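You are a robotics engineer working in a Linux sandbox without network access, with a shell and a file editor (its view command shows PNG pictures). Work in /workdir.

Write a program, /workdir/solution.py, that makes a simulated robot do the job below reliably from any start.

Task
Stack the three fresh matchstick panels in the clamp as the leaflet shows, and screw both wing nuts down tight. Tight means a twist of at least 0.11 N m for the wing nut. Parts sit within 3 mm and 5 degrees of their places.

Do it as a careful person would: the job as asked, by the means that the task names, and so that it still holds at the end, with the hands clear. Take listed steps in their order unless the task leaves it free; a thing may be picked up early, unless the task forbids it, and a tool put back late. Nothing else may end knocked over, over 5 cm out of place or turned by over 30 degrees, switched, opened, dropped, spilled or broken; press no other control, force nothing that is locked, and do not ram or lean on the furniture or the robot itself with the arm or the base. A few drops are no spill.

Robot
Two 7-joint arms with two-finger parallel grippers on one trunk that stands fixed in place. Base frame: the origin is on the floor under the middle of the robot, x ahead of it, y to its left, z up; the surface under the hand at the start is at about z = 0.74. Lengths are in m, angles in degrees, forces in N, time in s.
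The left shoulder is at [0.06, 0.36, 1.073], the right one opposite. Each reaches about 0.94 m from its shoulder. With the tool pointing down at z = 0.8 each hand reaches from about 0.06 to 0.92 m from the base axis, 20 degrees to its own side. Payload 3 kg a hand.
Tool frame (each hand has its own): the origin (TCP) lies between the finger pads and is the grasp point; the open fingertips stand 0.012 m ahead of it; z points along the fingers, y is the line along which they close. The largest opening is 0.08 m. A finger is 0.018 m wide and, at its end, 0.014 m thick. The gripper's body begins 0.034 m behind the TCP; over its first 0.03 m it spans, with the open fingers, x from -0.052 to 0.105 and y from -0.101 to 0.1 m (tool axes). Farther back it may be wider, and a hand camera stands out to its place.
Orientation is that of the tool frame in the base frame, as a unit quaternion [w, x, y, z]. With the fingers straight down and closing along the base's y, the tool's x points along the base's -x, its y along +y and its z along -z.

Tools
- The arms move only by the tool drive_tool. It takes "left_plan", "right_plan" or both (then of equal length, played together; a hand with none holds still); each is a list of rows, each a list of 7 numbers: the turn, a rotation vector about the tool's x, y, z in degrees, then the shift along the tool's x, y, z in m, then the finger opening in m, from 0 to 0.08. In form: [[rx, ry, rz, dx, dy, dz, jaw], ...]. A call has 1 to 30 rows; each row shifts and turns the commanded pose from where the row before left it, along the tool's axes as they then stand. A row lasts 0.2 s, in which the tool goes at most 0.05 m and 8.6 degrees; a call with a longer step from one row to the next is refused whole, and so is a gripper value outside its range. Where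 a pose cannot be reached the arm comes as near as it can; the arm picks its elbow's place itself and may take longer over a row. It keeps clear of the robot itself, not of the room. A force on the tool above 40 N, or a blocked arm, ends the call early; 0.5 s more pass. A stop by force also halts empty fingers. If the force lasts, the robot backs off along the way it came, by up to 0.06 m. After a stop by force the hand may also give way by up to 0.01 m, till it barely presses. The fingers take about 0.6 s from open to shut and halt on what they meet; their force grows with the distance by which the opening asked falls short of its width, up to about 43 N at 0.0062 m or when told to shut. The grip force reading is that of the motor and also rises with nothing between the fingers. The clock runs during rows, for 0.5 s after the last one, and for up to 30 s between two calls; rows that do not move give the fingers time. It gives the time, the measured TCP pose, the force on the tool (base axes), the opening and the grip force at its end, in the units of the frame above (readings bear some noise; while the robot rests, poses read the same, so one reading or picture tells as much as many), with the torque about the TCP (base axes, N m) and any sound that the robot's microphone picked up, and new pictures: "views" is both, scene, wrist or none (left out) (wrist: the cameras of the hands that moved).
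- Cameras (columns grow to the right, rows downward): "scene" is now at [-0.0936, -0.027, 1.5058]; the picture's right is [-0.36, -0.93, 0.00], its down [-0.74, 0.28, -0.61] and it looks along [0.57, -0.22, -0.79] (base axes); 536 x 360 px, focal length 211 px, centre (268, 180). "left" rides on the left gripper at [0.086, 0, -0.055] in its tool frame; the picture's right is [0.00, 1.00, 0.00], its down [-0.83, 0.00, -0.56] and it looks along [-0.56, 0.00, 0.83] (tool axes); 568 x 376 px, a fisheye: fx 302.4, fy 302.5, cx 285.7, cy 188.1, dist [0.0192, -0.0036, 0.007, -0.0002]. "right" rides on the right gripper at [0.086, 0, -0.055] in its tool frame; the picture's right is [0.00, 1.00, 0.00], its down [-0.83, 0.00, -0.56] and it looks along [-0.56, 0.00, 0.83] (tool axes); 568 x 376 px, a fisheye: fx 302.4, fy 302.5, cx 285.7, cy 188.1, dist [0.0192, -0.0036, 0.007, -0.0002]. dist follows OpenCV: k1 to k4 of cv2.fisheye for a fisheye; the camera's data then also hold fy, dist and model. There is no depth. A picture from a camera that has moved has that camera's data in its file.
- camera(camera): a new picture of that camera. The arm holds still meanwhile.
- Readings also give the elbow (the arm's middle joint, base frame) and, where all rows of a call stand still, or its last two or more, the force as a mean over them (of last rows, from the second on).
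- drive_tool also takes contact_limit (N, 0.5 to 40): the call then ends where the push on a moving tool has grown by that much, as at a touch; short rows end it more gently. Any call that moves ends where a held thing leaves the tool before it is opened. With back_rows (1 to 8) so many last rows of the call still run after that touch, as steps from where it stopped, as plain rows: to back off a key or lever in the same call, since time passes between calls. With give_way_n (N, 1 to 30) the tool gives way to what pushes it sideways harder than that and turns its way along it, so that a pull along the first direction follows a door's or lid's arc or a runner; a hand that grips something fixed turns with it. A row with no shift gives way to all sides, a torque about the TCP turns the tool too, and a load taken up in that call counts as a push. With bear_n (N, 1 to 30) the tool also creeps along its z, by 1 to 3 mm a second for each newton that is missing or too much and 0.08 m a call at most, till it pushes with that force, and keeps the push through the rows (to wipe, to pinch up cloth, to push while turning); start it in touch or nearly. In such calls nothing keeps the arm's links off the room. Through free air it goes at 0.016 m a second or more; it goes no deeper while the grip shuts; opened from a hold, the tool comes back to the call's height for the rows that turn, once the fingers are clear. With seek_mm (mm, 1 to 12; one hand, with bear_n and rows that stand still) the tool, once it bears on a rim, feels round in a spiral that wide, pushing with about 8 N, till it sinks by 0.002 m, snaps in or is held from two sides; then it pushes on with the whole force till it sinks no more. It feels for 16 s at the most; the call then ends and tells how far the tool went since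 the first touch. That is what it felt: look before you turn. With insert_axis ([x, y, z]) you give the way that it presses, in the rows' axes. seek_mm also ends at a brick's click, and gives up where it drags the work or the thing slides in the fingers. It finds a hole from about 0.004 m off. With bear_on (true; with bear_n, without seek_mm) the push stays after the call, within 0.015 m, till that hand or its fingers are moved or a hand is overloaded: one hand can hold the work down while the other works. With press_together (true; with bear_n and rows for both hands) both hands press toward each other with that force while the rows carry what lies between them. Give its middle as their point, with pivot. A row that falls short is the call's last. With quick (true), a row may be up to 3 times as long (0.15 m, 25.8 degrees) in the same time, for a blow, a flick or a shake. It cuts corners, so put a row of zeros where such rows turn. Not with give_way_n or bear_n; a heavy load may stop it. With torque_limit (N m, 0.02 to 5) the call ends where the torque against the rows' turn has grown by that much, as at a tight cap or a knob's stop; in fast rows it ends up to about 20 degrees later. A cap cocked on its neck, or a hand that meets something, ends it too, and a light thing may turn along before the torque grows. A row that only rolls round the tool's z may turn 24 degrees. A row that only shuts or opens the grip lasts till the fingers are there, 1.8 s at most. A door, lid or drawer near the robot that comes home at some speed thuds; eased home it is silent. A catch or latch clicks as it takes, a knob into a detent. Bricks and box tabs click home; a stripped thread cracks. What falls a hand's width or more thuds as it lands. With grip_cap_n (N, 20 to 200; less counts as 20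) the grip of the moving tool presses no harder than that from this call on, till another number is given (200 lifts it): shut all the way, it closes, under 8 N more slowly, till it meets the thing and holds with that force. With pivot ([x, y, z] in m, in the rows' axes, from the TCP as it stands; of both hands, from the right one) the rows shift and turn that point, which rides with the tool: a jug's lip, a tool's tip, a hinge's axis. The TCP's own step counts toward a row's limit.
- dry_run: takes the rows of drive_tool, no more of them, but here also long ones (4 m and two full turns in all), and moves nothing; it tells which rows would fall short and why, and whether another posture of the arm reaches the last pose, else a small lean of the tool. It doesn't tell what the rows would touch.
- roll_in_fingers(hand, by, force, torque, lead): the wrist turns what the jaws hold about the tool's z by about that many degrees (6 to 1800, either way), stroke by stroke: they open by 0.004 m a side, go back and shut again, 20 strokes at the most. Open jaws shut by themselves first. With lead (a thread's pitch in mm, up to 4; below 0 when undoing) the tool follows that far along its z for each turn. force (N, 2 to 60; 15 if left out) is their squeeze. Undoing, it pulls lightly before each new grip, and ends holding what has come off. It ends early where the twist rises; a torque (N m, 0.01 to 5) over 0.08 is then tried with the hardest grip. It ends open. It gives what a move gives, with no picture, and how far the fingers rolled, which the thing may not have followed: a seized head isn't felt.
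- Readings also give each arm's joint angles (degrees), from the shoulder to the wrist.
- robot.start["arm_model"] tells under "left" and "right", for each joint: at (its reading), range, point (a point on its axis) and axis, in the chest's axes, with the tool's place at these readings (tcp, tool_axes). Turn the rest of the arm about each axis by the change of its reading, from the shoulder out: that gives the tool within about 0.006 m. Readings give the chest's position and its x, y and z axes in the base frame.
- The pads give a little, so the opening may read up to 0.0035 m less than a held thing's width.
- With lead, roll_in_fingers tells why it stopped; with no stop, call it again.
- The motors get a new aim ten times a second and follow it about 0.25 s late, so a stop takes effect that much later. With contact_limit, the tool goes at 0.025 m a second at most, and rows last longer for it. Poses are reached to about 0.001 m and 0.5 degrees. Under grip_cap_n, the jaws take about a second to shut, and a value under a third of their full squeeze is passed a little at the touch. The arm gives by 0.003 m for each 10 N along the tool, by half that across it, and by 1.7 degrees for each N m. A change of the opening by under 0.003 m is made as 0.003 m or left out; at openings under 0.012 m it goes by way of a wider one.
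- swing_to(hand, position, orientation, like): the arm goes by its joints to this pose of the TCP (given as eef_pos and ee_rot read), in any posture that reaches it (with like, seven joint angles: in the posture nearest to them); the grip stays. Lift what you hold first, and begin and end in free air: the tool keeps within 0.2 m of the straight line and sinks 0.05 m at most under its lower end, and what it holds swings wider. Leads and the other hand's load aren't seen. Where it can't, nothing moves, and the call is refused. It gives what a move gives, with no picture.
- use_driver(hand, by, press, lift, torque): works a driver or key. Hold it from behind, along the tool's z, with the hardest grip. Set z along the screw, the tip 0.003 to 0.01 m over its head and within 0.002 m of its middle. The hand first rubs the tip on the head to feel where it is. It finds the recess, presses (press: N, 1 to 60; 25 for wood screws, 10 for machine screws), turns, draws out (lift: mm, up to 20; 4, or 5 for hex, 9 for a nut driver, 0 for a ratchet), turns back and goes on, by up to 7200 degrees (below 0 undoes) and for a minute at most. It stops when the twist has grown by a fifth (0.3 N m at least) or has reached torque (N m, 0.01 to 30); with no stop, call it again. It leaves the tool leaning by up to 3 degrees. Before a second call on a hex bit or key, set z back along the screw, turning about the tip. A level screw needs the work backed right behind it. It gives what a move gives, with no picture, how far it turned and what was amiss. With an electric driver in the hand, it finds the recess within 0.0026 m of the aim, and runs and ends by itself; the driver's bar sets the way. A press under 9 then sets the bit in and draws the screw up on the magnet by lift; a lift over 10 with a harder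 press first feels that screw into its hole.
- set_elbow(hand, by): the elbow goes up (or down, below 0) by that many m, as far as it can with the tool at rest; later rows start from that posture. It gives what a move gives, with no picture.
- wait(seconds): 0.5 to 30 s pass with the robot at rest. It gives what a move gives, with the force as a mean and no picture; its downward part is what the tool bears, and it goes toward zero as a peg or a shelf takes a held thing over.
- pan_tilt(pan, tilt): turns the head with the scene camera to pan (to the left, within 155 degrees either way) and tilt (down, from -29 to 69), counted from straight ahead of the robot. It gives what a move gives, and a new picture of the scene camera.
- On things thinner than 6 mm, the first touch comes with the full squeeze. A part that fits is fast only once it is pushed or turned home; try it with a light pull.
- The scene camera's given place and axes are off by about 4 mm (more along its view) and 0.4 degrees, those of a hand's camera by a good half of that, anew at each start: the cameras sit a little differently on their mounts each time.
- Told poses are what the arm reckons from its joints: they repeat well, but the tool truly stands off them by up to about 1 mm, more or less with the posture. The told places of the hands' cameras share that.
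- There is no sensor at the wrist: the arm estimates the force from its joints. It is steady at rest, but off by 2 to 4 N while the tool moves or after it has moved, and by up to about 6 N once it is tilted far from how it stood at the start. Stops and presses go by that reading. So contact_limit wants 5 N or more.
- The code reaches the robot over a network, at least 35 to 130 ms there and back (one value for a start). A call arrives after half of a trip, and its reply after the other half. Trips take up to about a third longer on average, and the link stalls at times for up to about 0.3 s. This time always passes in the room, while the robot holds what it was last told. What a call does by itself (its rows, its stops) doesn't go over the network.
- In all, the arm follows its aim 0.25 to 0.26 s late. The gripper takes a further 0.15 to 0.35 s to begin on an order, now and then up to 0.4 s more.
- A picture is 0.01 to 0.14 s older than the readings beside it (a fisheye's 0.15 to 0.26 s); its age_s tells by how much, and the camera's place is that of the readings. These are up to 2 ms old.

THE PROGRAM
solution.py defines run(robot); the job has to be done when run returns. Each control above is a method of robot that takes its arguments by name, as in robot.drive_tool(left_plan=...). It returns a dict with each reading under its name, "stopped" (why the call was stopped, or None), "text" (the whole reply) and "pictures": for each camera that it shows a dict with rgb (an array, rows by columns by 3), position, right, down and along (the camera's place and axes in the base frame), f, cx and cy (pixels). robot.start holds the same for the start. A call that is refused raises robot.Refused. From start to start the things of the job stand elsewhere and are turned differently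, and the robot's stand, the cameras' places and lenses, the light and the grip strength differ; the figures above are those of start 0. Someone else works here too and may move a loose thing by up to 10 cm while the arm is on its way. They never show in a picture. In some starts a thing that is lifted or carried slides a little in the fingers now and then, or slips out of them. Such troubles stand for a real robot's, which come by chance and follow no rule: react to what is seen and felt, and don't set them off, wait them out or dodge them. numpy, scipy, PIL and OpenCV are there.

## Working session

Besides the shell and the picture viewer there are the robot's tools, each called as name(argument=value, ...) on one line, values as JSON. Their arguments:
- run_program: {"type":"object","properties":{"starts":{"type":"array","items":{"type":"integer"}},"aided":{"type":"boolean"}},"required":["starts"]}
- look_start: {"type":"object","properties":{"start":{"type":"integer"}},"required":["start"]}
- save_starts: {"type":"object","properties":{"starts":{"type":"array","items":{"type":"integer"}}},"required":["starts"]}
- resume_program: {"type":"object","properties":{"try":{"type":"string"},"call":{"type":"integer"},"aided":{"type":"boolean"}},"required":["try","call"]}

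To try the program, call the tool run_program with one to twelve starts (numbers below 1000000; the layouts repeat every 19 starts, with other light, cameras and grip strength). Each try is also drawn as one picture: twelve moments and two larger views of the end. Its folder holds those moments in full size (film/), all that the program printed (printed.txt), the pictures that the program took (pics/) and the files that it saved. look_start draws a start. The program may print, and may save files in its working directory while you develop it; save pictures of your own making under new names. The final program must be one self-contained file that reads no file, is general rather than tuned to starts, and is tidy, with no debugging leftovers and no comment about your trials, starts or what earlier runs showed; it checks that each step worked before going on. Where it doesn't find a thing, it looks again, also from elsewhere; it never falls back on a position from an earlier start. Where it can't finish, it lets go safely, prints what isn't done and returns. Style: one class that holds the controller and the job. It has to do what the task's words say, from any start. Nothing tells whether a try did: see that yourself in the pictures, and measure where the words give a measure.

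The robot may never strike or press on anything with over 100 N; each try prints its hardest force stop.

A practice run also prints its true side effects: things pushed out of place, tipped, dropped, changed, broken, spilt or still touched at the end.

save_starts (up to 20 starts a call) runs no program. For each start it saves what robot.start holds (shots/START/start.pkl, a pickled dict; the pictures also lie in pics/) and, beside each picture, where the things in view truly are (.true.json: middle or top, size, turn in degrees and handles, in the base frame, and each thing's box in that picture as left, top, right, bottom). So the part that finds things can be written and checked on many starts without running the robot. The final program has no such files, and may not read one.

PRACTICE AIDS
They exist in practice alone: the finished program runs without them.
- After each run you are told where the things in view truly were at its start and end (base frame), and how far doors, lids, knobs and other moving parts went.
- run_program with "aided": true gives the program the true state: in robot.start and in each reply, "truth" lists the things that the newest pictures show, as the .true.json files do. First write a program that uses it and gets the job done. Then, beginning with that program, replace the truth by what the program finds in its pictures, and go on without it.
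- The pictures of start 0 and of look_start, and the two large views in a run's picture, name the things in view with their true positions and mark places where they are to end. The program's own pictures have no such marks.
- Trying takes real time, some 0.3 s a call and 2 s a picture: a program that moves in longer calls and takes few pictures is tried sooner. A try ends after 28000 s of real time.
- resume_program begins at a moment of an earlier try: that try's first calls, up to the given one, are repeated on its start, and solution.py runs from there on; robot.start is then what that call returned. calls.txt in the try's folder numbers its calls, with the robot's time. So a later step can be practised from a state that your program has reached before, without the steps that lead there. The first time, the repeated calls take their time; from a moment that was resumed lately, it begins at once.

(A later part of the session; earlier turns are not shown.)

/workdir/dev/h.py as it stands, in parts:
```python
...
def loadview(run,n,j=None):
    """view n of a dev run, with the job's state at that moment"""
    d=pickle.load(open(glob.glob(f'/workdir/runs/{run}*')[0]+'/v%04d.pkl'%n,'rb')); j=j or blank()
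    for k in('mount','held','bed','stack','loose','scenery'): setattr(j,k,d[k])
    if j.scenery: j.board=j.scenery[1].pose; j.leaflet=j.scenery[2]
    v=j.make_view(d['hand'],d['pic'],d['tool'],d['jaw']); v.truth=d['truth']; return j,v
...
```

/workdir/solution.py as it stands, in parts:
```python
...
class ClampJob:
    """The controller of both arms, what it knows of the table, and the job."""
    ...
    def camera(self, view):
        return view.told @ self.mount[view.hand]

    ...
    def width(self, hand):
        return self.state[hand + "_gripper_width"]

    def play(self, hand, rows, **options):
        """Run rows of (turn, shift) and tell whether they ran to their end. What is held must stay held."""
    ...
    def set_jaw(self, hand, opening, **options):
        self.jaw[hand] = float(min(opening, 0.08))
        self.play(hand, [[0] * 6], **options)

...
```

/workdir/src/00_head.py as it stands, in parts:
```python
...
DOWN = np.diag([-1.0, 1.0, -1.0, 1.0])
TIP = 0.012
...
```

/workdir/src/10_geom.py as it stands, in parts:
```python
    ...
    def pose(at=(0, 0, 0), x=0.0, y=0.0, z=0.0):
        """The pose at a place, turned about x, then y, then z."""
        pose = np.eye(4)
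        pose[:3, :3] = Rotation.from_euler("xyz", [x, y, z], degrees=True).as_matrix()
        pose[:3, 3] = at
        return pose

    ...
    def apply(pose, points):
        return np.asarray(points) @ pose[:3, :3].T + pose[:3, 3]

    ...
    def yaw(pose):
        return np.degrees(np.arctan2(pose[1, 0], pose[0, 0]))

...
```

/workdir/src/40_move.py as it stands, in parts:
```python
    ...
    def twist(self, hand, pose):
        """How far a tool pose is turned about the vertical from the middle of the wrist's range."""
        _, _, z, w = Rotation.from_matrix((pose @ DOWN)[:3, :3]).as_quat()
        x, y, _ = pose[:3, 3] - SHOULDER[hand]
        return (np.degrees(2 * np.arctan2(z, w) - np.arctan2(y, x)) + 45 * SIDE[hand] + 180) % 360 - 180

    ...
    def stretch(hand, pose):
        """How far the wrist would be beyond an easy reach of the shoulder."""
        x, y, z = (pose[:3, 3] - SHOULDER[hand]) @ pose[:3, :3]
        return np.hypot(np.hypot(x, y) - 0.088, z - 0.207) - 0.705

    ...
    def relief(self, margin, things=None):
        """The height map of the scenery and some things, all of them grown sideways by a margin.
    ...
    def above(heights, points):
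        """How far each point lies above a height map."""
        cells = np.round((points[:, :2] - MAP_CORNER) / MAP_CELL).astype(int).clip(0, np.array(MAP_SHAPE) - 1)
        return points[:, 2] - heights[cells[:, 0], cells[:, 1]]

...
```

run_program(starts=[3,4], aided=true)

```text
start 3: the program ran to its end; ended at 833 s after 463 calls; force stops 0; side effects: none; picture: runs/025_start3/film.png
truly, at the start (base frame, m): fresh panel middle [0.564, 0.065, 0.766], turned -90.0 degrees; caul middle [0.484, -0.41, 0.767], turned -90.0 degrees; fresh panel middle [0.474, 0.065, 0.766], turned -90.0 degrees; caul middle [0.394, -0.41, 0.767], turned -90.0 degrees; fresh panel middle [0.384, 0.065, 0.766], turned -90.0 degrees; clamp beam middle [0.609, -0.502, 0.761], turned -173.0 degrees; collar middle [0.399, -0.218, 0.757], turned -88.0 degrees; collar middle [0.586, -0.119, 0.757], turned -67.0 degrees; wing nut middle [0.438, -0.035, 0.762], turned 130.0 degrees; wing nut middle [0.595, -0.04, 0.762], turned -31.0 degrees; clamp kit leaflet middle [0.759, -0.101, 0.873], turned -92.0 degrees; clamp bed middle [0.489, -0.17, 0.803], turned -90.0 degrees; clamp kit board middle [0.474, -0.17, 0.751], turned -90.0 degrees
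truly, at the end (base frame, m): fresh panel middle [0.489, -0.17, 0.773], turned -91.0 degrees; caul middle [0.489, -0.17, 0.781], turned -90.0 degrees; fresh panel middle [0.489, -0.168, 0.79], turned -90.0 degrees; caul middle [0.489, -0.169, 0.799], turned -90.0 degrees; fresh panel middle [0.489, -0.168, 0.807], turned -90.0 degrees; clamp beam middle [0.489, -0.169, 0.82], turned -91.0 degrees; collar middle [0.489, -0.242, 0.834], turned -52.0 degrees; collar middle [0.489, -0.097, 0.834], turned 35.0 degrees; wing nut middle [0.489, -0.098, 0.85], turned 54.0 degrees; wing nut middle [0.489, -0.242, 0.85], turned -149.0 degrees; burnisher middle [0.389, -0.732, 0.779], turned -90.0 degrees; rubbing cork middle [0.319, -0.732, 0.771], turned -90.0 degrees; stain bottle middle [0.464, -0.732, 0.778], turned -90.0 degrees; wax brush middle [0.469, -0.812, 0.785], turned -90.0 degrees; oil bottle middle [0.397, -0.812, 0.775], turned -90.0 degrees; wax tin middle [0.319, -0.812, 0.76], turned -90.0 degrees
3 -0.1  0.2] [0 0 0] 0.87 e[ 0.4 -0.3  0.3] bed [-1.4 -1.   0. ] -0.25 0.60
[153] == add panel t 289.9
[160] examined l panel (385 65 766) y-90.0 t0 err [ 1.2  0.3 -0.2] y0.0 truetilt 0 score 0.50
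[161] grip l cost 0.0 w42 open64 pitch0 lean0 twist-4 z775.5
[172]  held [-0.9  1.3 -0.6] [ 0 -1  0] 0.65 e[-0.3  2.2 -1.3] held [-0.1  0.1 -0. ] [0 0 0] 0.70 e[ 0.1  2.1 -0.9] bed [1.2 1.  0. ] 0.26 0.65
[184] == add beam t 335.3
[191] examined r beam (609 -503 761) y6.9 t0 err [-0.4 -0.6  0. ] y-0.1 truetilt 0 score 0.92
[192] grip r cost 0.0 w42 open64 pitch0 lean0 twist-23 z765.5
[202]  held [-0.3  0.3 -0.7] [0 0 0] 0.83 e[ 0.5  0.2 -0.1] held [-0.1 -0.3  0.7] [0 0 0] 0.94 e[ 0.5 -0.3  0. ] bed [-1.2 -0.9  0. ] -0.18 0.55
[214] == add collar t 378.2
[219] examined r collar (595 -330 758) y-75.6 t0 err [-0.   0.1  0.5] y-38.6 truetilt 0 score 0.68
[220] grip r cost 0.0 w22 open44 pitch0 lean0 twist-34 z766.5
[230]  held [ 0.3  0.2 -0.2] [0 0 1] 0.64 e[ 0.7  0.2 -0. ] held [-0.8 -0.1  0.6] [0 2 0] 0.66 e[-0.7 -0.1  0.3] bed [0.4 0.  0. ] -0.17 0.78
[235] sink short 26.2 at 867.0
[238] == add collar t 418.1
[243] examined r collar (399 -218 758) y-78.9 t0 err [-0.2 -0.2  0.5] y9.1 truetilt 0 score 0.76
[244] grip r cost 1.5 w22 open44 pitch0 lean0 twist-42 z766.5
[254]  held [-0.8 -0.3  0.5] [ 0  2 -1] 0.62 e[-0.5 -0.5  0.8] held [ 0.4  0.5 -1.1] [ 0 -3  0] 0.66 e[ 0.4  0.4 -0.5] bed [-0.1  0.8  0. ] 0.05 0.87
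[259] == add nut t 449.8
[266] examined l nut (597 -39 762) y148.6 t0 err [1.6 0.7 0.5] y0.6 truetilt 0 score 0.91
[267] grip l cost 1.0 w18 open40 pitch0 lean0 twist65 z766.5
[278]  held [-0.1  1.5 -0.5] [ 1 -2  2] 0.69 e[-0.9  2.1  0.5] held [ 0.3 -0.4 -0.1] [0 1 0] 0.74 e[-0.5  2.2 -0. ] bed [1.3 0.3 0. ] 0.28 0.82
[283] sink short 10.3 at 861.6
[347] wind 0.25 True 14 steps z 855.9 0.67
[349] == add nut t 624.7
[354] examined l nut (439 -35 762) y-50.3 t0 err [1.2 0.2 0.5] y-0.3 truetilt 0 score 0.77
[355] grip l cost 6.5 w18 open28 pitch0 lean10 twist56 z769.5
[365]  held [-1.3  1.1 -0.1] [ 0 -5 -2] 0.70 e[-2.5  1.4  1.5] held [ 0.9  0.2 -0.6] [1 3 9] 0.79 e[-1.4  1.6  0.8] bed [-0.2  0.2  0. ] -0.30 0.71
[370] sink short 15.6 at 870.2
[423] wind 0.25 True 3 steps z 859.9 0.28
[425] == tighten t 781.1
[443] wind 0.42 True 14 steps z 860.6 0.8
[445] == tighten t 800.3
[451] wind 0.42 True 2 steps z 856.9 1.25
[453] == tighten t 814.8
[459] wind 0.42 True 2 steps z 861.6 1.02
The stack is clamped and both wing nuts are tight.
calls 463 pics 65 real 946

start 4: the program ran to its end; ended at 202 s after 87 calls; force stops 0; side effects: clamp panel is still touched; picture: runs/025_start4/film.png
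truly, at the start (base frame, m): fresh panel middle [0.664, 0.015, 0.766], turned -90.0 degrees; caul middle [0.584, -0.46, 0.767], turned -90.0 degrees; fresh panel middle [0.574, 0.015, 0.766], turned -90.0 degrees; caul middle [0.494, -0.46, 0.767], turned -90.0 degrees; fresh panel middle [0.484, 0.015, 0.766], turned -90.0 degrees; clamp beam middle [0.685, -0.354, 0.761], turned -82.0 degrees; collar middle [0.428, -0.248, 0.757], turned -84.0 degrees; collar middle [0.484, -0.096, 0.757], turned -171.0 degrees; wing nut middle [0.692, -0.154, 0.762], turned -24.0 degrees; wing nut middle [0.439, -0.346, 0.762], turned -61.0 degrees; clamp bed middle [0.589, -0.22, 0.803], turned -90.0 degrees; clamp kit board middle [0.574, -0.22, 0.751], turned -90.0 degrees
truly, at the end (base frame, m): fresh panel middle [0.533, 0.14, 0.756], turned 0.0 degrees; caul middle [0.584, -0.46, 0.767], turned -90.0 degrees; fresh panel middle [0.574, 0.015, 0.766], turned -90.0 degrees; caul middle [0.494, -0.46, 0.767], turned -90.0 degrees; fresh panel middle [0.385, 0.579, 1.05], turned -11.0 degrees; clamp beam middle [0.685, -0.354, 0.761], turned -82.0 degrees; collar middle [0.428, -0.248, 0.757], turned -84.0 degrees; collar middle [0.484, -0.096, 0.757], turned -171.0 degrees; wing nut middle [0.692, -0.154, 0.762], turned -24.0 degrees; wing nut middle [0.439, -0.346, 0.762], turned -61.0 degrees; rubbing cork middle [0.419, -0.782, 0.771], turned -90.0 degrees; burnisher middle [0.489, -0.782, 0.779], turned -90.0 degrees; stain bottle middle [0.564, -0.782, 0.778], turned -90.0 degrees; wax tin middle [0.419, -0.862, 0.76], turned -90.0 degrees; oil bottle middle [0.497, -0.862, 0.775], turned -90.0 degrees; wax brush middle [0.569, -0.862, 0.785], turned -90.0 degrees
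[0] == make_room t 0.0
[32] stock beam(685 -354 761 y98 t0), caul(584 -460 767 y90 t0), caul(494 -460 767 y90 t0), panel(574 15 766 y-90 t0), panel(484 15 766 y-90 t0), panel(664 15 766 y-90 t0), nut(439 -346 762 y-61 t0), nut(692 -154 762 y155 t0), collar(484 -96 758 y-171 t0), collar(428 -248 758 y-75 t0)
[32] == add panel t 66.2
[36] examined l panel (665 15 766) y-90.0 t0 err [ 0.6 -0.2 -0.2] y0.0 truetilt 0 score 0.51
[37] grip l cost 0.5 w42 open64 pitch0 lean0 twist-16 z775.5
[48]  held [-0.6  1.6 -2. ] [0 0 0] 0.47 e[-0.6  0.5 -1.7] held [-0.8 -0.3  1.1] [0 0 0] 0.56 e[-0.9  0.9 -0.7] bed [-0.2 -0.1  0. ] -0.31 0.84
Setback: the panel sits badly in the fingers.
[54] put down panel (533 140 756) y-0.1 t0 err [ 0.5  0.5 -0.2] y-0.1 truetilt 0
[71] stock beam(686 -354 761 y98 t0), caul(584 -460 767 y90 t0), caul(495 -460 767 y90 t0), panel(574 15 766 y-90 t0), panel(533 140 756 y-0 t0), panel(484 15 766 y-90 t0), nut(693 -154 762 y155 t0), nut(439 -346 762 y119 t0), collar(428 -248 758 y96 t0), collar(484 -96 758 y2 t0)
[77] examined l panel (484 15 766) y-90.0 t0 err [ 0.1 -0.  -0.2] y-0.0 truetilt 0 score 0.49
[78] grip l cost 0.5 w42 open64 pitch0 lean0 twist-6 z775.5
Stopped: there is no room to put the panel down. Not done: panel, caul, panel, caul, panel, beam, collar, collar, nut, nut, tightening the nuts.
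calls 87 pics 26 real 151
```

```bash
cd /workdir && awk '$1>=279 && $1<=290 || $1>=326 && $1<=349 || $1>=366 && $1<=376 || $1>=415' runs/025_start3/log.txt | grep -v "^ " | sed 's/stopped in row/STOP/; s/(left hand): //' | cut -c1-190
```

```text
279 l 14 {} [0.4906, -0.2431, 0.8983] F [-0.7, 1.1, 1.2] T [-0.19, -0.02, -0.07] w 0.0165 j [45 46 13 51] 486.2  
280 l 6 {'contact_limit': 8} [0.491, -0.2431, 0.8705] F [0.3, 0.3, 0.7] T [-0.17, 0.03, -0.18] w 0.0165 j [45 48 13 51] 488.0  
281 l 4 {'contact_limit': 8} [0.4911, -0.2428, 0.8617] F [1.6, 0.7, 1.7] T [0.02, 0.13, 0.22] w 0.0163 j [45 49 12 51] 489.4 STOP 4 the force on the tool changed by as much as was asked; the
282 l 1 {} [0.4913, -0.243, 0.863] F [0.7, 0.4, 1.0] T [-0.08, 0.19, 0.02] w 0.0163 j [45 49 12 51] 491.0  
283 l 3 {'contact_limit': 8} [0.4914, -0.2432, 0.8616] F [0.7, 0.5, 1.7] T [-0.2, 0.14, -0.09] w 0.0163 j [46 49 12 51] 492.2 STOP 3 the force on the tool changed by as much as was asked; th
284 l 3 {'bear_n': 5, 'seek_mm': 5} [0.4898, -0.2418, 0.8618] F [2.0, -1.6, 2.4] T [-0.07, -0.19, -0.15] w 0.0163 j [46 49 12 51] 496.5 STOP 3 it sank and bears again, or is held from two si
285 l 9 {'bear_n': 6} [0.4885, -0.2417, 0.8612] F [-5.4, 2.1, 7.2] T [-0.2, -0.23, -0.05] w 0.0163 j [  27   56   40 -116] 499.2  
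286 l 1 {} [0.4886, -0.2417, 0.8621] F [-2.7, 0.7, 2.1] T [-0.17, -0.22, -0.01] w 0.0563 j [  27   56   40 -116] 501.6  
287 l 8 {} [0.4894, -0.242, 0.8598] F [-1.3, 0.9, -0.4] T [-0.26, -0.12, -0.07] w 0.0563 j [47 49 10 50] 503.8  
288 l 1 {'grip_cap_n': 200} [0.4897, -0.2421, 0.86] F [-0.8, 0.2, 0.2] T [-0.17, -0.14, -0.16] w 0.0161 j [47 49 10 50] 505.2  
289 l 9 {'bear_n': 6} [0.4898, -0.2419, 0.8594] F [-3.8, 1.8, 6.3] T [-0.07, -0.06, -0.25] w 0.0161 j [  28   56   39 -118] 507.9  
290 l 1 {} [0.4898, -0.2419, 0.8594] F [-1.9, 0.3, 1.0] T [-0.15, -0.08, -0.21] w 0.0561 j [  28   56   39 -118] 509.5  
326 l 1 {} [0.4901, -0.2418, 0.8556] F [0.7, 1.3, -0.4] T [-0.08, 0.01, -0.15] w 0.0561 j [  28   56   38 -118] 596.2  
327 l 8 {} [0.4898, -0.242, 0.8559] F [-0.5, 1.9, 1.5] T [-0.22, -0.05, 0.0] w 0.0561 j [48 49  9 50] 598.3  
328 l 1 {'grip_cap_n': 200} [0.4897, -0.2422, 0.8564] F [-0.6, 0.6, 2.5] T [-0.16, -0.2, -0.14] w 0.0161 j [48 49  9 50] 599.7  
329 l 15 {'torque_limit': 0.3} [0.4895, -0.242, 0.8559] F [-1.7, -0.3, 1.0] T [-0.13, -0.3, 0.05] w 0.0161 j [  28   56   38 -118] 603.7  
330 l 1 {} [0.4895, -0.242, 0.8559] F [-1.2, 0.0, 1.1] T [-0.13, -0.25, 0.09] w 0.0561 j [  28   56   38 -118] 604.8  
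331 l 8 {} [0.4905, -0.2409, 0.8565] F [-0.8, 2.1, 0.2] T [-0.25, -0.26, -0.21] w 0.0561 j [48 49  9 50] 607.0  
332 l 1 {'grip_cap_n': 200} [0.4893, -0.2419, 0.8558] F [-0.7, 2.5, 1.0] T [-0.1, 0.0, -0.08] w 0.0161 j [48 49  9 50] 608.4  
333 l 15 {'torque_limit': 0.3} [0.4893, -0.2419, 0.8558] F [-0.7, 1.0, 0.7] T [-0.23, -0.05, -0.12] w 0.0169 j [ 34  53  29 -62] 611.6 STOP 12 the torque grew by the amount asked; the comman
334 l 1 {} [0.4893, -0.2419, 0.8558] F [-0.8, 0.9, 0.2] T [-0.19, -0.03, 0.01] w 0.0169 j [ 33  53  30 -66] 612.4  
335 l 1 {} [0.4892, -0.2419, 0.8558] F [-0.4, 0.2, 0.3] T [-0.03, -0.01, 0.05] w 0.0169 j [ 33  53  30 -70] 613.1  
336 l 1 {} [0.4892, -0.2419, 0.8558] F [-1.1, 1.0, 2.7] T [0.04, -0.03, 0.26] w 0.0169 j [ 32  54  31 -73] 613.9  
337 l 1 {} [0.4895, -0.2417, 0.8558] F [-1.3, -0.1, 2.5] T [-0.17, -0.18, 0.18] w 0.0169 j [ 32  54  32 -77] 614.7  
338 l 1 {} [0.4893, -0.2418, 0.8558] F [-2.1, 1.2, 4.0] T [-0.11, -0.2, 0.09] w 0.0169 j [ 32  54  32 -81] 615.5  
339 l 1 {} [0.4892, -0.2418, 0.8559] F [-0.5, -1.0, 1.5] T [-0.06, -0.05, 0.12] w 0.0169 j [ 31  54  33 -84] 616.2  
340 l 1 {} [0.4891, -0.2418, 0.8559] F [-2.0, 0.5, 2.4] T [-0.18, -0.1, -0.11] w 0.0167 j [ 31  54  34 -89] 617.0  
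341 l 1 {} [0.489, -0.2419, 0.8559] F [-1.7, -0.4, 1.9] T [-0.18, -0.18, -0.15] w 0.0165 j [ 31  55  34 -92] 617.8  
342 l 1 {} [0.4892, -0.2418, 0.8559] F [-2.2, 0.5, 2.7] T [-0.08, -0.19, -0.06] w 0.0161 j [ 30  55  35 -96] 618.5  
343 l 1 {} [0.4892, -0.2418, 0.8559] F [-2.5, -1.1, 1.4] T [-0.14, -0.28, -0.01] w 0.0161 j [  30   55   35 -100] 619.3  
344 l 1 {} [0.4891, -0.2419, 0.8559] F [-1.7, -0.5, 0.9] T [0.12, -0.03, 0.15] w 0.0161 j [  30   55   36 -103] 620.1  
345 l 1 {} [0.489, -0.2418, 0.8559] F [-1.5, 0.4, 1.5] T [-0.01, -0.24, 0.17] w 0.0163 j [  29   55   36 -107] 620.9  
346 l 1 {} [0.4893, -0.2418, 0.8559] F [-1.2, -1.1, 1.6] T [-0.14, -0.1, 0.1] w 0.0165 j [  29   56   37 -110] 621.6  
347 l 1 {} [0.4892, -0.2418, 0.8559] F [-0.6, -1.1, 0.4] T [0.08, 0.0, 0.67] w 0.0169 j [  29   56   37 -114] 622.4  
348 l 1 {} [0.4892, -0.2418, 0.8559] F [-0.4, -0.8, 0.5] T [0.03, -0.14, -0.21] w 0.0561 j [  28   56   38 -115] 623.6  
349 l 3 {} [0.4897, -0.2417, 0.8856] F [-1.2, 1.5, 0.4] T [-0.33, -0.18, -0.2] w 0.0561 j [  28   53   38 -115] 624.7  
366 l 16 {} [0.4898, -0.0999, 0.9005] F [-1.3, 0.7, 1.1] T [-0.17, -0.28, -0.07] w 0.0163 j [40 26  8 48] 656.1  
367 l 6 {'contact_limit': 8} [0.49, -0.0999, 0.8751] F [0.1, -2.1, 1.4] T [0.22, -0.01, -0.24] w 0.0163 j [40 29  8 48] 657.8  
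368 l 5 {'contact_limit': 8} [0.4905, -0.099, 0.8694] F [-0.1, -1.3, 0.1] T [0.22, -0.2, -0.2] w 0.0163 j [40 29  8 48] 659.2 STOP 4 the force on the tool changed by as much as was asked; th
369 l 1 {} [0.4903, -0.1, 0.8715] F [-1.0, -1.7, -0.1] T [0.15, -0.25, -0.07] w 0.0163 j [40 29  8 48] 659.9  
370 l 4 {'contact_limit': 8} [0.49, -0.1001, 0.8702] F [-1.3, -1.7, 0.8] T [0.18, -0.15, -0.02] w 0.0163 j [40 29  8 48] 661.0 STOP 3 the force on the tool changed by as much as was asked; t
371 l 3 {'bear_n': 5, 'seek_mm': 5} [0.4902, -0.098, 0.8641] F [-1.5, -1.3, 2.0] T [0.13, -0.39, 0.0] w 0.0163 j [40 30  8 48] 666.2 STOP 3 it sank and bears again, or is held from two sides
372 l 9 {'bear_n': 6} [0.4892, -0.0977, 0.8635] F [-5.0, 2.4, 3.4] T [-0.06, -0.22, -0.08] w 0.0163 j [  10   37   40 -115] 669.0  
373 l 1 {} [0.4892, -0.0977, 0.8636] F [-1.5, 0.6, 0.9] T [-0.11, -0.22, -0.13] w 0.0561 j [  10   37   40 -115] 670.7  
374 l 8 {} [0.49, -0.099, 0.8621] F [-0.7, 1.1, -0.7] T [-0.02, -0.19, -0.14] w 0.0561 j [40 30  7 49] 672.9  
375 l 1 {'grip_cap_n': 200} [0.4901, -0.0982, 0.8622] F [-2.1, 2.1, -0.7] T [-0.15, -0.02, -0.17] w 0.0161 j [40 30  7 48] 674.5  
376 l 9 {'bear_n': 6} [0.4901, -0.098, 0.8616] F [-2.8, 2.1, 2.4] T [-0.05, -0.07, -0.21] w 0.0161 j [  10   38   40 -115] 677.2  
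415 l 1 {'grip_cap_n': 200} [0.4902, -0.0982, 0.8599] F [-1.5, 0.7, 1.1] T [-0.19, -0.14, -0.18] w 0.0156 j [40 30  7 48] 760.8  
416 l 15 {'torque_limit': 0.3} [0.4899, -0.0978, 0.8593] F [-1.2, 0.0, 1.3] T [-0.21, -0.07, -0.14] w 0.0156 j [  10   38   39 -115] 767.2  
417 l 1 {} [0.4902, -0.0978, 0.8598] F [0.0, -0.2, 1.3] T [-0.12, -0.04, -0.07] w 0.0557 j [  10   38   39 -115] 768.5  
418 l 8 {} [0.4903, -0.0982, 0.8606] F [-1.2, 1.5, 2.0] T [-0.18, -0.3, -0.2] w 0.0557 j [40 30  7 48] 770.7  
419 l 1 {'grip_cap_n': 200} [0.4902, -0.0979, 0.8602] F [-2.4, 1.7, 4.5] T [-0.13, -0.24, -0.16] w 0.0156 j [40 30  7 48] 772.1  
420 l 15 {'torque_limit': 0.3} [0.4901, -0.0983, 0.8599] F [0.4, -0.8, 1.7] T [0.0, 0.14, -0.09] w 0.0158 j [ 23  33  26 -44] 776.4 STOP 9 the torque grew by the amount asked; the commanded 
421 l 1 {} [0.4901, -0.0982, 0.8599] F [0.4, 0.1, 1.5] T [0.03, 0.12, 0.37] w 0.0158 j [ 22  33  26 -48] 777.2  
422 l 1 {} [0.4901, -0.0982, 0.8599] F [0.3, 0.5, 2.1] T [0.02, 0.17, 0.34] w 0.0158 j [ 22  33  26 -48] 778.0  
423 l 1 {} [0.4899, -0.0984, 0.8599] F [-0.5, -0.8, 1.2] T [-0.01, -0.05, 0.28] w 0.0161 j [ 22  33  27 -51] 778.7  
424 l 1 {} [0.49, -0.0984, 0.8599] F [-0.5, 0.3, 0.9] T [-0.02, -0.16, -0.1] w 0.0561 j [ 22  33  27 -52] 779.9  
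425 l 3 {} [0.4896, -0.0983, 0.89] F [-1.3, 2.2, 1.5] T [-0.18, -0.13, -0.25] w 0.0561 j [ 20  30  28 -53] 781.1  
426 l 1 {} [0.4897, -0.0983, 0.8898] F [-1.4, 2.2, 1.5] T [-0.17, -0.14, -0.25] w 0.0561 j [ 20  30  28 -53] 781.9  
427 l 3 {} [0.4902, -0.0986, 0.9051] F [-3.4, 3.2, 1.6] T [-0.54, -0.33, -0.12] w 0.0561 j [ 20  29  29 -53] 783.0  
428 l 10 {'contact_limit': 8} [0.49, -0.0983, 0.8607] F [-3.2, 1.4, 2.1] T [-0.17, -0.45, 0.12] w 0.0561 j [ 22  33  27 -51] 785.6  
429 l 1 {'grip_cap_n': 200} [0.4899, -0.0982, 0.8605] F [-3.2, 1.5, 2.1] T [-0.19, -0.46, 0.08] w 0.0161 j [ 22  33  27 -51] 787.2  
430 l 1 {} [0.49, -0.0979, 0.8605] F [-1.9, 0.1, 1.5] T [0.06, -0.29, 0.09] w 0.0163 j [ 21  33  28 -55] 787.9  
431 l 1 {} [0.49, -0.0979, 0.8605] F [-1.7, 0.7, 3.1] T [-0.13, -0.29, 0.31] w 0.0165 j [ 20  34  28 -58] 788.7  
432 l 1 {} [0.4899, -0.098, 0.8605] F [-2.8, 1.8, 3.5] T [-0.1, -0.3, 0.22] w 0.0165 j [ 20  34  29 -62] 789.5  
433 l 1 {} [0.49, -0.0978, 0.8605] F [-1.8, 0.1, 2.0] T [0.15, -0.21, 0.23] w 0.0165 j [ 19  34  30 -65] 790.2  
434 l 1 {} [0.4896, -0.0982, 0.8605] F [-1.1, 1.1, 3.4] T [-0.03, -0.09, 0.2] w 0.0165 j [ 18  34  30 -69] 791.0  
435 l 1 {} [0.4897, -0.0982, 0.8605] F [2.0, -2.8, 3.4] T [0.23, 0.03, 0.04] w 0.0163 j [ 18  34  31 -73] 791.8  
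436 l 1 {} [0.4898, -0.0981, 0.8605] F [1.2, -1.6, 2.4] T [-0.01, 0.07, -0.12] w 0.0161 j [ 17  34  32 -76] 792.5  
437 l 1 {} [0.4893, -0.0985, 0.8606] F [0.9, -0.5, 2.1] T [-0.09, -0.06, -0.14] w 0.0158 j [ 16  35  32 -80] 793.3  
438 l 1 {} [0.4897, -0.0982, 0.8607] F [-1.9, 0.8, 1.0] T [-0.17, 0.3, 0.11] w 0.0156 j [ 16  35  33 -84] 794.1  
439 l 1 {} [0.4899, -0.0979, 0.8605] F [0.8, 0.2, 0.4] T [0.02, 0.0, 0.12] w 0.0156 j [ 15  35  34 -87] 794.8  
440 l 1 {} [0.4895, -0.0981, 0.8605] F [-0.6, 2.7, 2.8] T [0.04, -0.03, 0.21] w 0.0158 j [ 15  36  34 -90] 795.6  
441 l 1 {} [0.4897, -0.098, 0.8606] F [-0.3, 0.2, 3.3] T [-0.06, -0.02, 0.21] w 0.0163 j [ 14  36  35 -94] 796.4  
442 l 1 {} [0.4898, -0.098, 0.8606] F [-0.2, 2.9, 3.6] T [-0.01, -0.12, 0.79] w 0.0167 j [ 13  36  36 -97] 797.1  
443 l 1 {} [0.4898, -0.098, 0.8606] F [-0.1, 2.8, 3.4] T [-0.06, -0.1, 0.8] w 0.0167 j [ 13  36  36 -97] 797.9  
444 l 1 {} [0.4898, -0.0981, 0.8606] F [0.0, 0.0, 2.7] T [-0.06, -0.11, -0.08] w 0.0557 j [ 13  36  36 -98] 799.1  
445 l 3 {} [0.4902, -0.0984, 0.8904] F [-1.3, 0.8, 1.4] T [-0.06, -0.02, -0.13] w 0.0557 j [  12   33   38 -100] 800.3  
446 l 1 {} [0.49, -0.0987, 0.8904] F [-1.5, 1.0, 1.5] T [-0.14, 0.01, -0.08] w 0.0557 j [  12   33   38 -100] 801.0  
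447 l 26 {} [0.4892, -0.241, 0.9043] F [-0.8, 0.5, 2.0] T [-0.06, -0.11, -0.02] w 0.0557 j [48 45  9 53] 806.8  
448 l 10 {'contact_limit': 8} [0.4885, -0.2414, 0.8563] F [-0.2, -0.7, 1.7] T [-0.2, 0.01, 0.08] w 0.0557 j [48 49  9 53] 809.4  
449 l 1 {'grip_cap_n': 200} [0.4887, -0.2424, 0.8569] F [0.5, -3.1, 1.2] T [0.03, 0.02, 0.19] w 0.0169 j [48 49  9 54] 811.0  
450 l 1 {} [0.4889, -0.2423, 0.8569] F [-0.3, -3.0, 1.0] T [-0.33, -0.12, 1.21] w 0.0174 j [48 49  9 52] 811.7  
451 l 1 {} [0.4889, -0.2423, 0.8569] F [-0.7, -2.0, 0.9] T [-0.39, -0.14, 1.25] w 0.0174 j [48 49  9 52] 812.5  
452 l 1 {} [0.4891, -0.2419, 0.8566] F [-0.6, 0.5, 0.9] T [-0.11, -0.18, 0.02] w 0.0563 j [48 49 10 49] 813.7  
453 l 3 {} [0.4889, -0.2415, 0.8866] F [0.0, 0.3, -0.6] T [-0.05, 0.0, -0.08] w 0.0563 j [47 46 10 49] 814.8  
454 l 1 {} [0.4888, -0.2416, 0.8865] F [-0.1, 0.4, -0.2] T [-0.04, -0.03, -0.11] w 0.0563 j [47 46 10 49] 815.6  
455 l 7 {} [0.4899, -0.0974, 0.905] F [-0.3, 1.4, 1.0] T [-0.16, -0.29, -0.13] w 0.0563 j [43 25  4 67] 817.6  
456 l 9 {'contact_limit': 8} [0.4894, -0.0977, 0.8614] F [-0.5, -0.4, 0.4] T [-0.02, -0.08, -0.08] w 0.0563 j [43 30  4 67] 820.0  
457 l 1 {'grip_cap_n': 200} [0.4895, -0.0982, 0.8616] F [0.2, -1.7, 0.4] T [-0.28, -0.18, 0.3] w 0.0165 j [43 30  4 68] 821.3  
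458 l 1 {} [0.4899, -0.0981, 0.8616] F [2.2, -2.7, 1.6] T [-0.05, -0.09, 1.07] w 0.0169 j [42 30  5 66] 822.1  
459 l 1 {} [0.4899, -0.0981, 0.8616] F [2.3, -3.0, 1.7] T [0.05, -0.1, 1.02] w 0.0169 j [42 30  5 66] 822.9  
460 l 1 {} [0.489, -0.0979, 0.8613] F [0.1, -0.1, 0.9] T [0.11, 0.03, 0.09] w 0.0561 j [42 30  5 64] 824.0  
461 l 3 {} [0.4893, -0.0976, 0.8908] F [-2.1, 0.4, 1.6] T [0.0, -0.38, -0.28] w 0.0561 j [42 27  5 63] 825.2  
462 l 26 {} [0.3825, 0.5806, 1.0613] F [0.3, -0.4, 1.0] T [0.02, 0.05, -0.05] w 0.0561 j [  0 -32 -32 -30] 831.0  
463 swing_to left [-36.5, -27.4, 2.0, 148.1, 0.9, 59.2, -45.6] [0.004, 0.3149, 1.3908] 832.9 None
```

```bash
cd /workdir && awk '$1>=36 && $1<=54 || $1>=78' runs/025_start4/log.txt | grep -v "^ " | cut -c1-200; head -24 runs/025_start3/printed.txt | cut -c1-200; grep -c set_elbow runs/025_start3/log.txt; grep swing runs/025_start3/log.txt | head -5
```

```text
36 camera 14
37 dry_run every row is in reach
38 l 1 {} [0.6585, 0.0843, 0.9004] F [0.9, -0.7, 1.9] T [0.24, 0.09, 0.01] w 0.064 j [ 0 34 28 37] 98.5  
39 l 14 {} [0.6645, 0.0208, 0.8257] F [1.0, -0.1, 1.1] T [0.09, 0.25, 0.05] w 0.064 j [ -2  52  38 -40] 102.0  
40 set_elbow left [15.3, 44.8, 16.5, 91.4, -16.2, 46.5, -51.2] [0.3229, 0.2642, 1.242] 103.4 None
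41 camera 15
42 l 11 {'contact_limit': 8} [0.6647, 0.0214, 0.7743] F [1.1, -0.4, 1.3] T [0.15, 0.17, 0.11] w 0.064 j [ 16  50  15 -50] 106.3  
43 l 1 {'grip_cap_n': 25} [0.6647, 0.0215, 0.7743] F [0.9, -0.1, 2.7] T [0.07, 0.05, 0.19] w 0.0414 j [ 16  50  15 -50] 108.0  
44 l 2 {} [0.6645, 0.0215, 0.795] F [1.9, -0.6, 1.0] T [0.18, 0.2, -0.04] w 0.0414 j [ 16  48  16 -51] 109.0  
45 l 11 {} [0.6459, -0.1693, 0.9053] F [2.4, 0.2, 0.2] T [0.1, 0.21, 0.03] w 0.0414 j [ 33  60  18 -42] 111.8  
46 camera 16
47 l 7 {} [0.5196, -0.1808, 0.9054] F [1.9, 0.6, 1.9] T [0.06, 0.19, 0.02] w 0.0414 j [ 34  40  20 -31] 114.2  
48 camera 17
49 dry_run every row is in reach
50 l 16 {} [0.5238, 0.1379, 0.7981] F [0.4, -1.1, 1.5] T [0.29, -0.01, 0.12] w 0.0414 j [24 24  2 25] 118.6  
51 l 1 {} [0.5254, 0.1393, 0.7982] F [0.9, -0.7, 0.8] T [0.27, 0.02, 0.0] w 0.0414 j [24 24  2 25] 119.4  
52 l 7 {'contact_limit': 8} [0.5255, 0.1393, 0.7653] F [1.8, 0.0, 1.6] T [0.07, 0.13, 0.04] w 0.0414 j [24 29  1 25] 121.4  
53 l 1 {} [0.5254, 0.1394, 0.7653] F [1.8, -0.1, 1.8] T [0.06, 0.14, 0.04] w 0.0563 j [24 29  1 25] 122.7  
54 l 3 {} [0.5257, 0.1391, 0.7953] F [0.7, 0.1, 0.8] T [0.05, 0.07, 0.03] w 0.0563 j [24 24  2 25] 123.9  
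78 dry_run every row is in reach
79 l 1 {} [0.48, -0.0551, 0.9017] F [1.1, -1.5, 1.1] T [0.3, 0.11, 0.02] w 0.0634 j [ 8 25 38 60] 185.1  
80 l 16 {} [0.4838, 0.0203, 0.8253] F [1.5, -0.8, 1.3] T [0.2, 0.11, -0.05] w 0.0634 j [-10  35  47 -23] 189.0  
81 set_elbow left [13.6, 25.5, 23.6, 127.9, -19.5, 30.0, -38.1] [0.2509, 0.2801, 1.3259] 190.4 None
82 camera 26
83 l 10 {'contact_limit': 8} [0.4839, 0.0201, 0.7756] F [1.7, -0.3, 1.0] T [0.23, 0.16, 0.01] w 0.0634 j [ 17  32  19 -35] 193.2  
84 l 1 {'grip_cap_n': 25} [0.4838, 0.0201, 0.7754] F [1.8, -0.2, 1.0] T [0.23, 0.16, 0.0] w 0.0411 j [ 17  32  19 -35] 194.8  
85 l 2 {} [0.484, 0.0203, 0.7952] F [1.5, -1.6, 0.7] T [0.26, 0.11, -0.1] w 0.0409 j [ 15  30  21 -36] 195.8  
86 l 24 {} [0.3777, 0.5805, 1.0593] F [1.1, -1.8, 1.2] T [0.22, 0.07, -0.01] w 0.0409 j [-34 -28  -1 -45] 201.5  
87 swing_to left [-33.3, -27.5, -1.1, 148.1, -0.6, 59.3, -44.6] [-0.0019, 0.3211, 1.3911] 202.4 None
[0] == make_room t 0.0
[33] stock beam(609 -503 761 y7 t0), caul(394 -413 757 y90 t0), caul(484 -411 767 y90 t0), panel(385 65 766 y-90 t0), panel(474 66 766 y-90 t0), panel(564 65 766 y-90 t0), nut(438 -35 762 y131 t0), nu
[40] examined r collar (586 -119 758) y-120.3 t0 err [ 0.3 -0.2  0.5] y-53.3 truetilt 0 score 0.70
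[41] grip r cost 0.0 w22 open44 pitch0 lean0 twist-40 z766.5
[52] put down collar (595 -329 758) y-89.9 t0 err [0.  1.  0.5] y-52.9 truetilt 0
[52] == add panel t 121.8
[58] examined l panel (565 65 766) y-89.8 t0 err [ 1.4  0.3 -0.2] y0.2 truetilt 0 score 0.52
[59] grip l cost 0.5 w42 open64 pitch0 lean0 twist-15 z775.5
[70]  held [-0.8  1.7 -0.4] [0 0 0] 0.61 e[-0.6  2.3  0. ] held [-1.9 -0.8  2. ] [ 0 -4 -1] 0.47 e[-2.7  0.8  1.9] bed [-0.2 -0.3  0. ] -0.18 0.74
[76] == add caul t 162.5
[83] examined r caul (484 -411 767) y90.0 t0 err [-0.2 -0.6  0. ] y-0.0 truetilt 0 score 1.00
[84] grip r cost 0.0 w42 open64 pitch0 lean0 twist53 z775.5
[94]  held [0.1 0.3 0.3] [0 0 0] 0.96 e[0.1 0.3 0.4] held [-0.2  0.  -0.4] [0 0 0] 0.94 e[0.6 0.4 0.3] bed [-1.5 -0.2  0. ] 0.04 0.80
[101] == add panel t 204.9
[108] examined l panel (475 66 766) y-89.7 t0 err [ 1.2  0.6 -0.2] y0.3 truetilt 0 score 0.50
[109] grip l cost 0.0 w42 open64 pitch0 lean0 twist-10 z775.5
[120]  held [-1.3  1.8 -0.8] [ 0 -1  0] 0.65 e[-0.9  1.8 -0.3] held [ 0.3 -0.3 -0. ] [0 0 0] 0.73 e[-0.7  1.9 -1.4] bed [1.8 0.4 0. ] 0.09 0.70
[128] == add caul t 249.2
[135] examined r caul (394 -410 767) y90.0 t0 err [-0.1 -0.4  0. ] y-0.0 truetilt 0 score 0.94
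[136] grip r cost 0.0 w42 open64 pitch0 lean0 twist56 z775.5
[146]  held [ 0.2  0.2 -0.3] [0 0 0] 0.88 e[0.4 0.2 0.1] held [-0.3 -0.1  0.2] [0 0 0] 0.87 e[ 0.4 -0.3  0.3] bed [-1.4 -1.   0. ] -0.25 0.60
[153] == add panel t 289.9
[160] examined l panel (385 65 766) y-90.0 t0 err [ 1.2  0.3 -0.2] y0.0 truetilt 0 score 0.50
[161] grip l cost 0.0 w42 open64 pitch0 lean0 twist-4 z775.5
6
2 swing_to right [-32.3, -27.5, -2.0, 148.2, -1.2, 59.2, -44.2] [-0.0029, -0.3228, 1.3909] 5.2 None
8 swing_to left [-36.6, -27.4, 2.0, 148.1, 1.0, 59.3, -45.9] [0.0041, 0.3149, 1.392] 15.8 None
25 swing_to right [-32.3, -27.5, -2.0, 148.1, -1.2, 59.2, -44.1] [-0.0031, -0.324, 1.391] 50.0 None
36 swing_to left [-35.6, -27.5, 1.0, 148.1, 0.7, 59.3, -45.8] [0.0021, 0.3169, 1.3911] 97.1 None
54 swing_to right [-32.8, -27.3, -1.7, 147.9, -0.8, 59.4, -44.6] [-0.0017, -0.323, 1.3919] 127.3 None
```

```bash
cd /workdir/dev && cat > t19.py <<'E'
from h import *
j,v=loadview('025_start4',82)
H=j.relief(0.002,[])
for off in (-0.01,0,0.003,0.006,0.009,0.012,0.016,0.022,0.03):
    tool=j.bed.pose@j.pose((0,0,0.00375))@j.pose(z=0)@j.pose((-off,0,0))@DOWN@j.pose((0,0,0.00225-TIP))
    f=j.finger+(0,0.053/2,0); P=np.vstack([j.body,f,f*(1,-1,1)]); a=j.above(H,j.apply(tool,P)); b=j.above(H,j.apply(tool,j.body))
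    print(off,tool[:3,3],j.yaw(tool),'room %.1f'%(a.min()*1e3),P[a.argmin()]*1e3,'body %.1f'%(b.min()*1e3),j.body[b.argmin()]*1e3,'stretch %.3f twist %.0f'%(j.stretch('left',tool),j.twist('left',tool)))
E
python3 t19.py
```

```text
-0.01 [ 0.59 -0.23  0.78] 89.83374865084599 room -23.0 [ 81.43   2.14 -47.  ] body -23.0 [ 81.43   2.14 -47.  ] stretch 0.005 twist 3
0 [ 0.59 -0.22  0.78] 89.83374865084599 room -17.9 [ 76.    -3.75 -52.12] body -17.9 [ 76.    -3.75 -52.12] stretch -0.003 twist 2
0.003 [ 0.59 -0.22  0.78] 89.83374865084599 room -17.9 [ 76.     0.   -52.12] body -17.9 [ 76.     0.   -52.12] stretch -0.005 twist 2
0.006 [ 0.59 -0.21  0.78] 89.83374865084599 room 1.5 [-9.  26.5 12. ] body 1.6 [ 67.78   3.33 -71.56] stretch -0.007 twist 2
0.009 [ 0.59 -0.21  0.78] 89.83374865084599 room -6.5 [ 34.  -29.9 -32. ] body -6.5 [ 34.  -29.9 -32. ] stretch -0.009 twist 2
0.012 [ 0.59 -0.21  0.78] 89.83374865084599 room -6.5 [ 34.  -29.9 -32. ] body -6.5 [ 34.  -29.9 -32. ] stretch -0.011 twist 2
0.016 [ 0.59 -0.2   0.78] 89.83374865084599 room -6.5 [ 34.  -29.9 -32. ] body -6.5 [ 34.  -29.9 -32. ] stretch -0.014 twist 2
0.022 [ 0.59 -0.2   0.78] 89.83374865084599 room -6.5 [ 24.97 -29.9  -32.  ] body -6.5 [ 24.97 -29.9  -32.  ] stretch -0.019 twist 1
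0.03 [ 0.59 -0.19  0.78] 89.83374865084599 room -6.5 [ 17.74 -29.9  -32.  ] body -6.5 [ 17.74 -29.9  -32.  ] stretch -0.024 twist 1
```

```bash
cd /workdir && cat > dev/e21.py <<'E'

def run(robot):
    j=ClampJob(robot); h='left'; j.jaw[h]=0.056
    def nut():
        T=[t for t in robot.camera(camera=h)['truth'] if t['name']=='wing nut' and t['centre'][2]>0.8]
        return (T[0]['yaw'],T[0]['centre'][2]) if T else None
    def grip(cap): j.set_jaw(h,0,grip_cap_n=cap)
    def back(n=8):
        j.set_jaw(h,0.056); j.play(h,[[0,0,-22.5,0,0,0]]*n)
    def show(): print('%.0f:%.2f/%.1f/%s'%(j.yaw(j.tool(h)),j.state[h+'_torque'][2],j.width(h)*1e3,nut()),end='  ')
    grip(20); show()
    for k in range(4):
        j.play(h,[[0,0,15,0,0,0]]*3); show()
    back(); grip(20); print()
    for k in range(30):
        j.play(h,[[0,0,6,0,0,0]]); show()
        if j.state[h+'_torque'][2]>0.9 or j.width(h)>0.026: break
    print(j.state[h+'_finger_force'])
E
(cat src/*.py | sed '/^def run(robot)/,$d'; cat dev/e21.py) > solution.py
```

```text
(no output)
```

resume_program(try="025_start3", call=327, aided=true)

```text
start 3: the program ran to its end; ended at 637 s after 73 calls; force stops 0; side effects: clamp nut is still touched; picture: runs/026_start3/film.png
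truly, at the start (base frame, m): fresh panel middle [0.564, 0.065, 0.766], turned -90.0 degrees; caul middle [0.484, -0.41, 0.767], turned -90.0 degrees; fresh panel middle [0.474, 0.065, 0.766], turned -90.0 degrees; caul middle [0.394, -0.41, 0.767], turned -90.0 degrees; fresh panel middle [0.384, 0.065, 0.766], turned -90.0 degrees; clamp beam middle [0.609, -0.502, 0.761], turned -173.0 degrees; collar middle [0.399, -0.218, 0.757], turned -88.0 degrees; collar middle [0.586, -0.119, 0.757], turned -67.0 degrees; wing nut middle [0.438, -0.035, 0.762], turned 130.0 degrees; wing nut middle [0.595, -0.04, 0.762], turned -31.0 degrees; clamp kit leaflet middle [0.759, -0.101, 0.873], turned -92.0 degrees; clamp bed middle [0.489, -0.17, 0.803], turned -90.0 degrees; clamp kit board middle [0.474, -0.17, 0.751], turned -90.0 degrees
truly, at the end (base frame, m): fresh panel middle [0.489, -0.17, 0.773], turned -91.0 degrees; caul middle [0.489, -0.17, 0.782], turned -90.0 degrees; fresh panel middle [0.489, -0.168, 0.791], turned -90.0 degrees; caul middle [0.489, -0.169, 0.799], turned -90.0 degrees; fresh panel middle [0.489, -0.169, 0.808], turned -90.0 degrees; clamp beam middle [0.489, -0.17, 0.821], turned -91.0 degrees; collar middle [0.489, -0.242, 0.834], turned -52.0 degrees; collar middle [0.49, -0.098, 0.836], turned 22.0 degrees; wing nut middle [0.438, -0.035, 0.762], turned 130.0 degrees; wing nut middle [0.489, -0.242, 0.85], turned -151.0 degrees; clamp bed middle [0.489, -0.17, 0.803], turned -90.0 degrees; clamp kit board middle [0.474, -0.17, 0.751], turned -90.0 degrees; clamp kit leaflet middle [0.759, -0.101, 0.873], turned -92.0 degrees; burnisher middle [0.389, -0.732, 0.779], turned -90.0 degrees; rubbing cork middle [0.319, -0.732, 0.771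], turned -90.0 degrees; stain bottle middle [0.464, -0.732, 0.778], turned -90.0 degrees
171:-0.30/16.3/(148.0, 0.851)  125:0.00/16.3/(102.0, 0.851)  80:-0.20/16.3/(58.0, 0.851)  36:-0.04/16.3/(13.0, 0.851)  -10:0.10/16.3/(-32.0, 0.851)  
165:0.06/16.3/(-38.0, 0.851)  159:-0.11/16.3/(-44.0, 0.851)  153:-0.16/16.3/(-50.0, 0.851)  147:0.05/16.3/(-55.0, 0.851)  140:-0.14/16.3/(-62.0, 0.851)  135:0.03/16.3/(-67.0, 0.851)  129:-0.04/16.3/(-74.0, 0.851)  123:-0.03/16.3/(-79.0, 0.851)  117:0.01/16.3/(-86.0, 0.851)  111:-0.12/16.3/(-92.0, 0.851)  105:-0.13/16.3/(-98.0, 0.851)  99:0.13/16.3/(-104.0, 0.851)  92:0.05/16.3/(-110.0, 0.851)  87:-0.03/16.3/(-115.0, 0.851)  81:-0.13/16.3/(-122.0, 0.851)  75:0.10/16.3/(-128.0, 0.851)  68:-0.02/16.3/(-134.0, 0.851)  63:0.08/16.3/(-139.0, 0.851)  57:-0.11/16.3/(-145.0, 0.85)  51:0.16/16.3/(-150.0, 0.85)  45:-0.12/16.7/(-150.0, 0.85)  39:-0.11/17.2/(-150.0, 0.85)  33:0.04/17.4/(-150.0, 0.85)  27:-0.18/17.4/(-150.0, 0.85)  21:-0.03/17.2/(-150.0, 0.85)  14:-0.08/16.5/(-147.0, 0.85)  8:-0.14/16.3/(-149.0, 0.85)  3:0.11/16.5/(-151.0, 0.85)  -3:0.13/16.9/(-151.0, 0.85)  -8:0.63/17.6/(-151.0, 0.85)  21.7
```

```bash
cd /workdir && for r in 025_start3 025_start4; do grep -c "contact_limit" runs/$r/log.txt; grep "contact_limit" runs/$r/log.txt | grep -i stop | cut -c1-140; done; grep "contact_limit" runs/023_start3/log.txt | grep -i stop | awk '$1<170 || $1>420' | cut -c1-140; grep -n "grip_cap\|def grip" dev/base.py dev/e1*.py | cut -c1-160 | head
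```

```text
39
50 r 8 {'contact_limit': 8} [0.595, -0.3291, 0.7662] F [1.8, 0.0, 0.3] T [0.13, 0.24, 0.13] w 0.0211 j [-23  34  23 -35] 118.9 stopped in ro
99 r 17 {'contact_limit': 8} [0.4889, -0.1825, 0.7907] F [1.0, -0.6, 0.5] T [0.08, 0.12, -0.01] w 0.0414 j [ -7  23  25 -47] 202.6 stopped i
124 l 15 {'contact_limit': 8} [0.4887, -0.1576, 0.8004] F [-0.8, 0.7, 1.0] T [-0.16, -0.12, -0.14] w 0.0414 j [ 31  45  21 -25] 244.6 stoppe
126 l 2 {'contact_limit': 8} [0.4886, -0.1572, 0.8006] F [-0.6, 0.7, 1.2] T [-0.13, -0.07, 0.03] w 0.0414 j [ 31  45  21 -25] 246.6 stopped 
151 r 14 {'contact_limit': 8} [0.4891, -0.1835, 0.8084] F [1.7, -0.6, 0.9] T [-0.02, 0.1, 0.16] w 0.0414 j [  4  18  16 -57] 287.6 stopped i
182 l 12 {'contact_limit': 8} [0.4889, -0.1592, 0.8191] F [-1.0, 1.2, 3.1] T [-0.29, -0.19, -0.01] w 0.0409 j [ 38  42  13 -31] 332.9 stoppe
212 r 10 {'contact_limit': 8} [0.4895, -0.1828, 0.8259] F [0.5, -1.8, -0.7] T [0.13, 0.24, 0.01] w 0.0418 j [ -8  16  28 -53] 375.9 stopped 
233 r 7 {'contact_limit': 8} [0.4903, -0.0985, 0.867] F [1.0, -1.3, 0.2] T [0.17, 0.15, 0.1] w 0.0211 j [ -9  16  38 -31] 406.6 stopped in r
235 r 6 {'contact_limit': 8} [0.49, -0.0983, 0.867] F [0.9, -0.1, -0.8] T [-0.06, 0.21, -0.03] w 0.0211 j [ -9  16  38 -31] 408.4 stopped in
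257 r 7 {'contact_limit': 8} [0.4895, -0.2429, 0.8441] F [-0.5, -0.5, 2.2] T [0.06, 0.08, -0.04] w 0.0198 j [-10  10  24 -38] 447.4 stopped 
281 l 4 {'contact_limit': 8} [0.4911, -0.2428, 0.8617] F [1.6, 0.7, 1.7] T [0.02, 0.13, 0.22] w 0.0163 j [45 49 12 51] 489.4 stopped in row 
283 l 3 {'contact_limit': 8} [0.4914, -0.2432, 0.8616] F [0.7, 0.5, 1.7] T [-0.2, 0.14, -0.09] w 0.0163 j [46 49 12 51] 492.2 stopped in row
359 l 13 {'contact_limit': 8} [0.441, -0.0328, 0.7696] F [-2.1, 0.0, 1.4] T [0.03, -0.19, -0.05] w 0.0275 j [26 33 17  4] 643.5 stopped in r
368 l 5 {'contact_limit': 8} [0.4905, -0.099, 0.8694] F [-0.1, -1.3, 0.1] T [0.22, -0.2, -0.2] w 0.0163 j [40 29  8 48] 659.2 stopped in row
370 l 4 {'contact_limit': 8} [0.49, -0.1001, 0.8702] F [-1.3, -1.7, 0.8] T [0.18, -0.15, -0.02] w 0.0163 j [40 29  8 48] 661.0 stopped in ro
3
44 r 7 {'contact_limit': 8} [0.5937, -0.329, 0.7653] F [0.8, -0.5, 1.9] T [-0.04, 0.05, 0.25] w 0.0211 j7 16.5 109.0 stopped in row 7 (right
67 l 19 {'contact_limit': 8} [0.4883, -0.1657, 0.783] F [0.1, 1.8, -0.8] T [-0.34, 0.06, -0.09] w 0.0414 j7 -62.0 147.4 stopped in row 19 (l
96 r 17 {'contact_limit': 8} [0.489, -0.1821, 0.7903] F [1.6, -0.8, 0.8] T [0.16, 0.09, -0.04] w 0.0414 j7 -105.3 193.3 stopped in row 17 (r
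125 l 15 {'contact_limit': 8} [0.4885, -0.1566, 0.8012] F [-1.7, 0.6, 3.4] T [-0.35, -0.14, -0.07] w 0.0409 j7 -61.5 235.7 stopped in row 15
154 r 14 {'contact_limit': 8} [0.489, -0.1833, 0.8072] F [1.8, -0.6, 1.2] T [0.0, 0.22, 0.07] w 0.0414 j7 -100.6 280.1 stopped in row 14 (ri
434 r 12 {'contact_limit': 8} [0.4889, -0.1839, 0.8182] F [1.5, -1.5, 2.2] T [0.3, 0.12, 0.13] w 0.0411 j7 -118.2 678.5 stopped in row 12 (r
455 r 10 {'contact_limit': 8} [0.4904, -0.1819, 0.8254] F [0.3, -0.5, 0.7] T [0.09, 0.03, 0.09] w 0.0418 j7 -117.3 711.3 stopped in row 10 (
497 r 7 {'contact_limit': 8} [0.4906, -0.2421, 0.8446] F [1.5, -0.9, 2.6] T [0.04, 0.23, 0.13] w 0.0198 j7 -95.5 775.8 stopped in row 7 (rig
```

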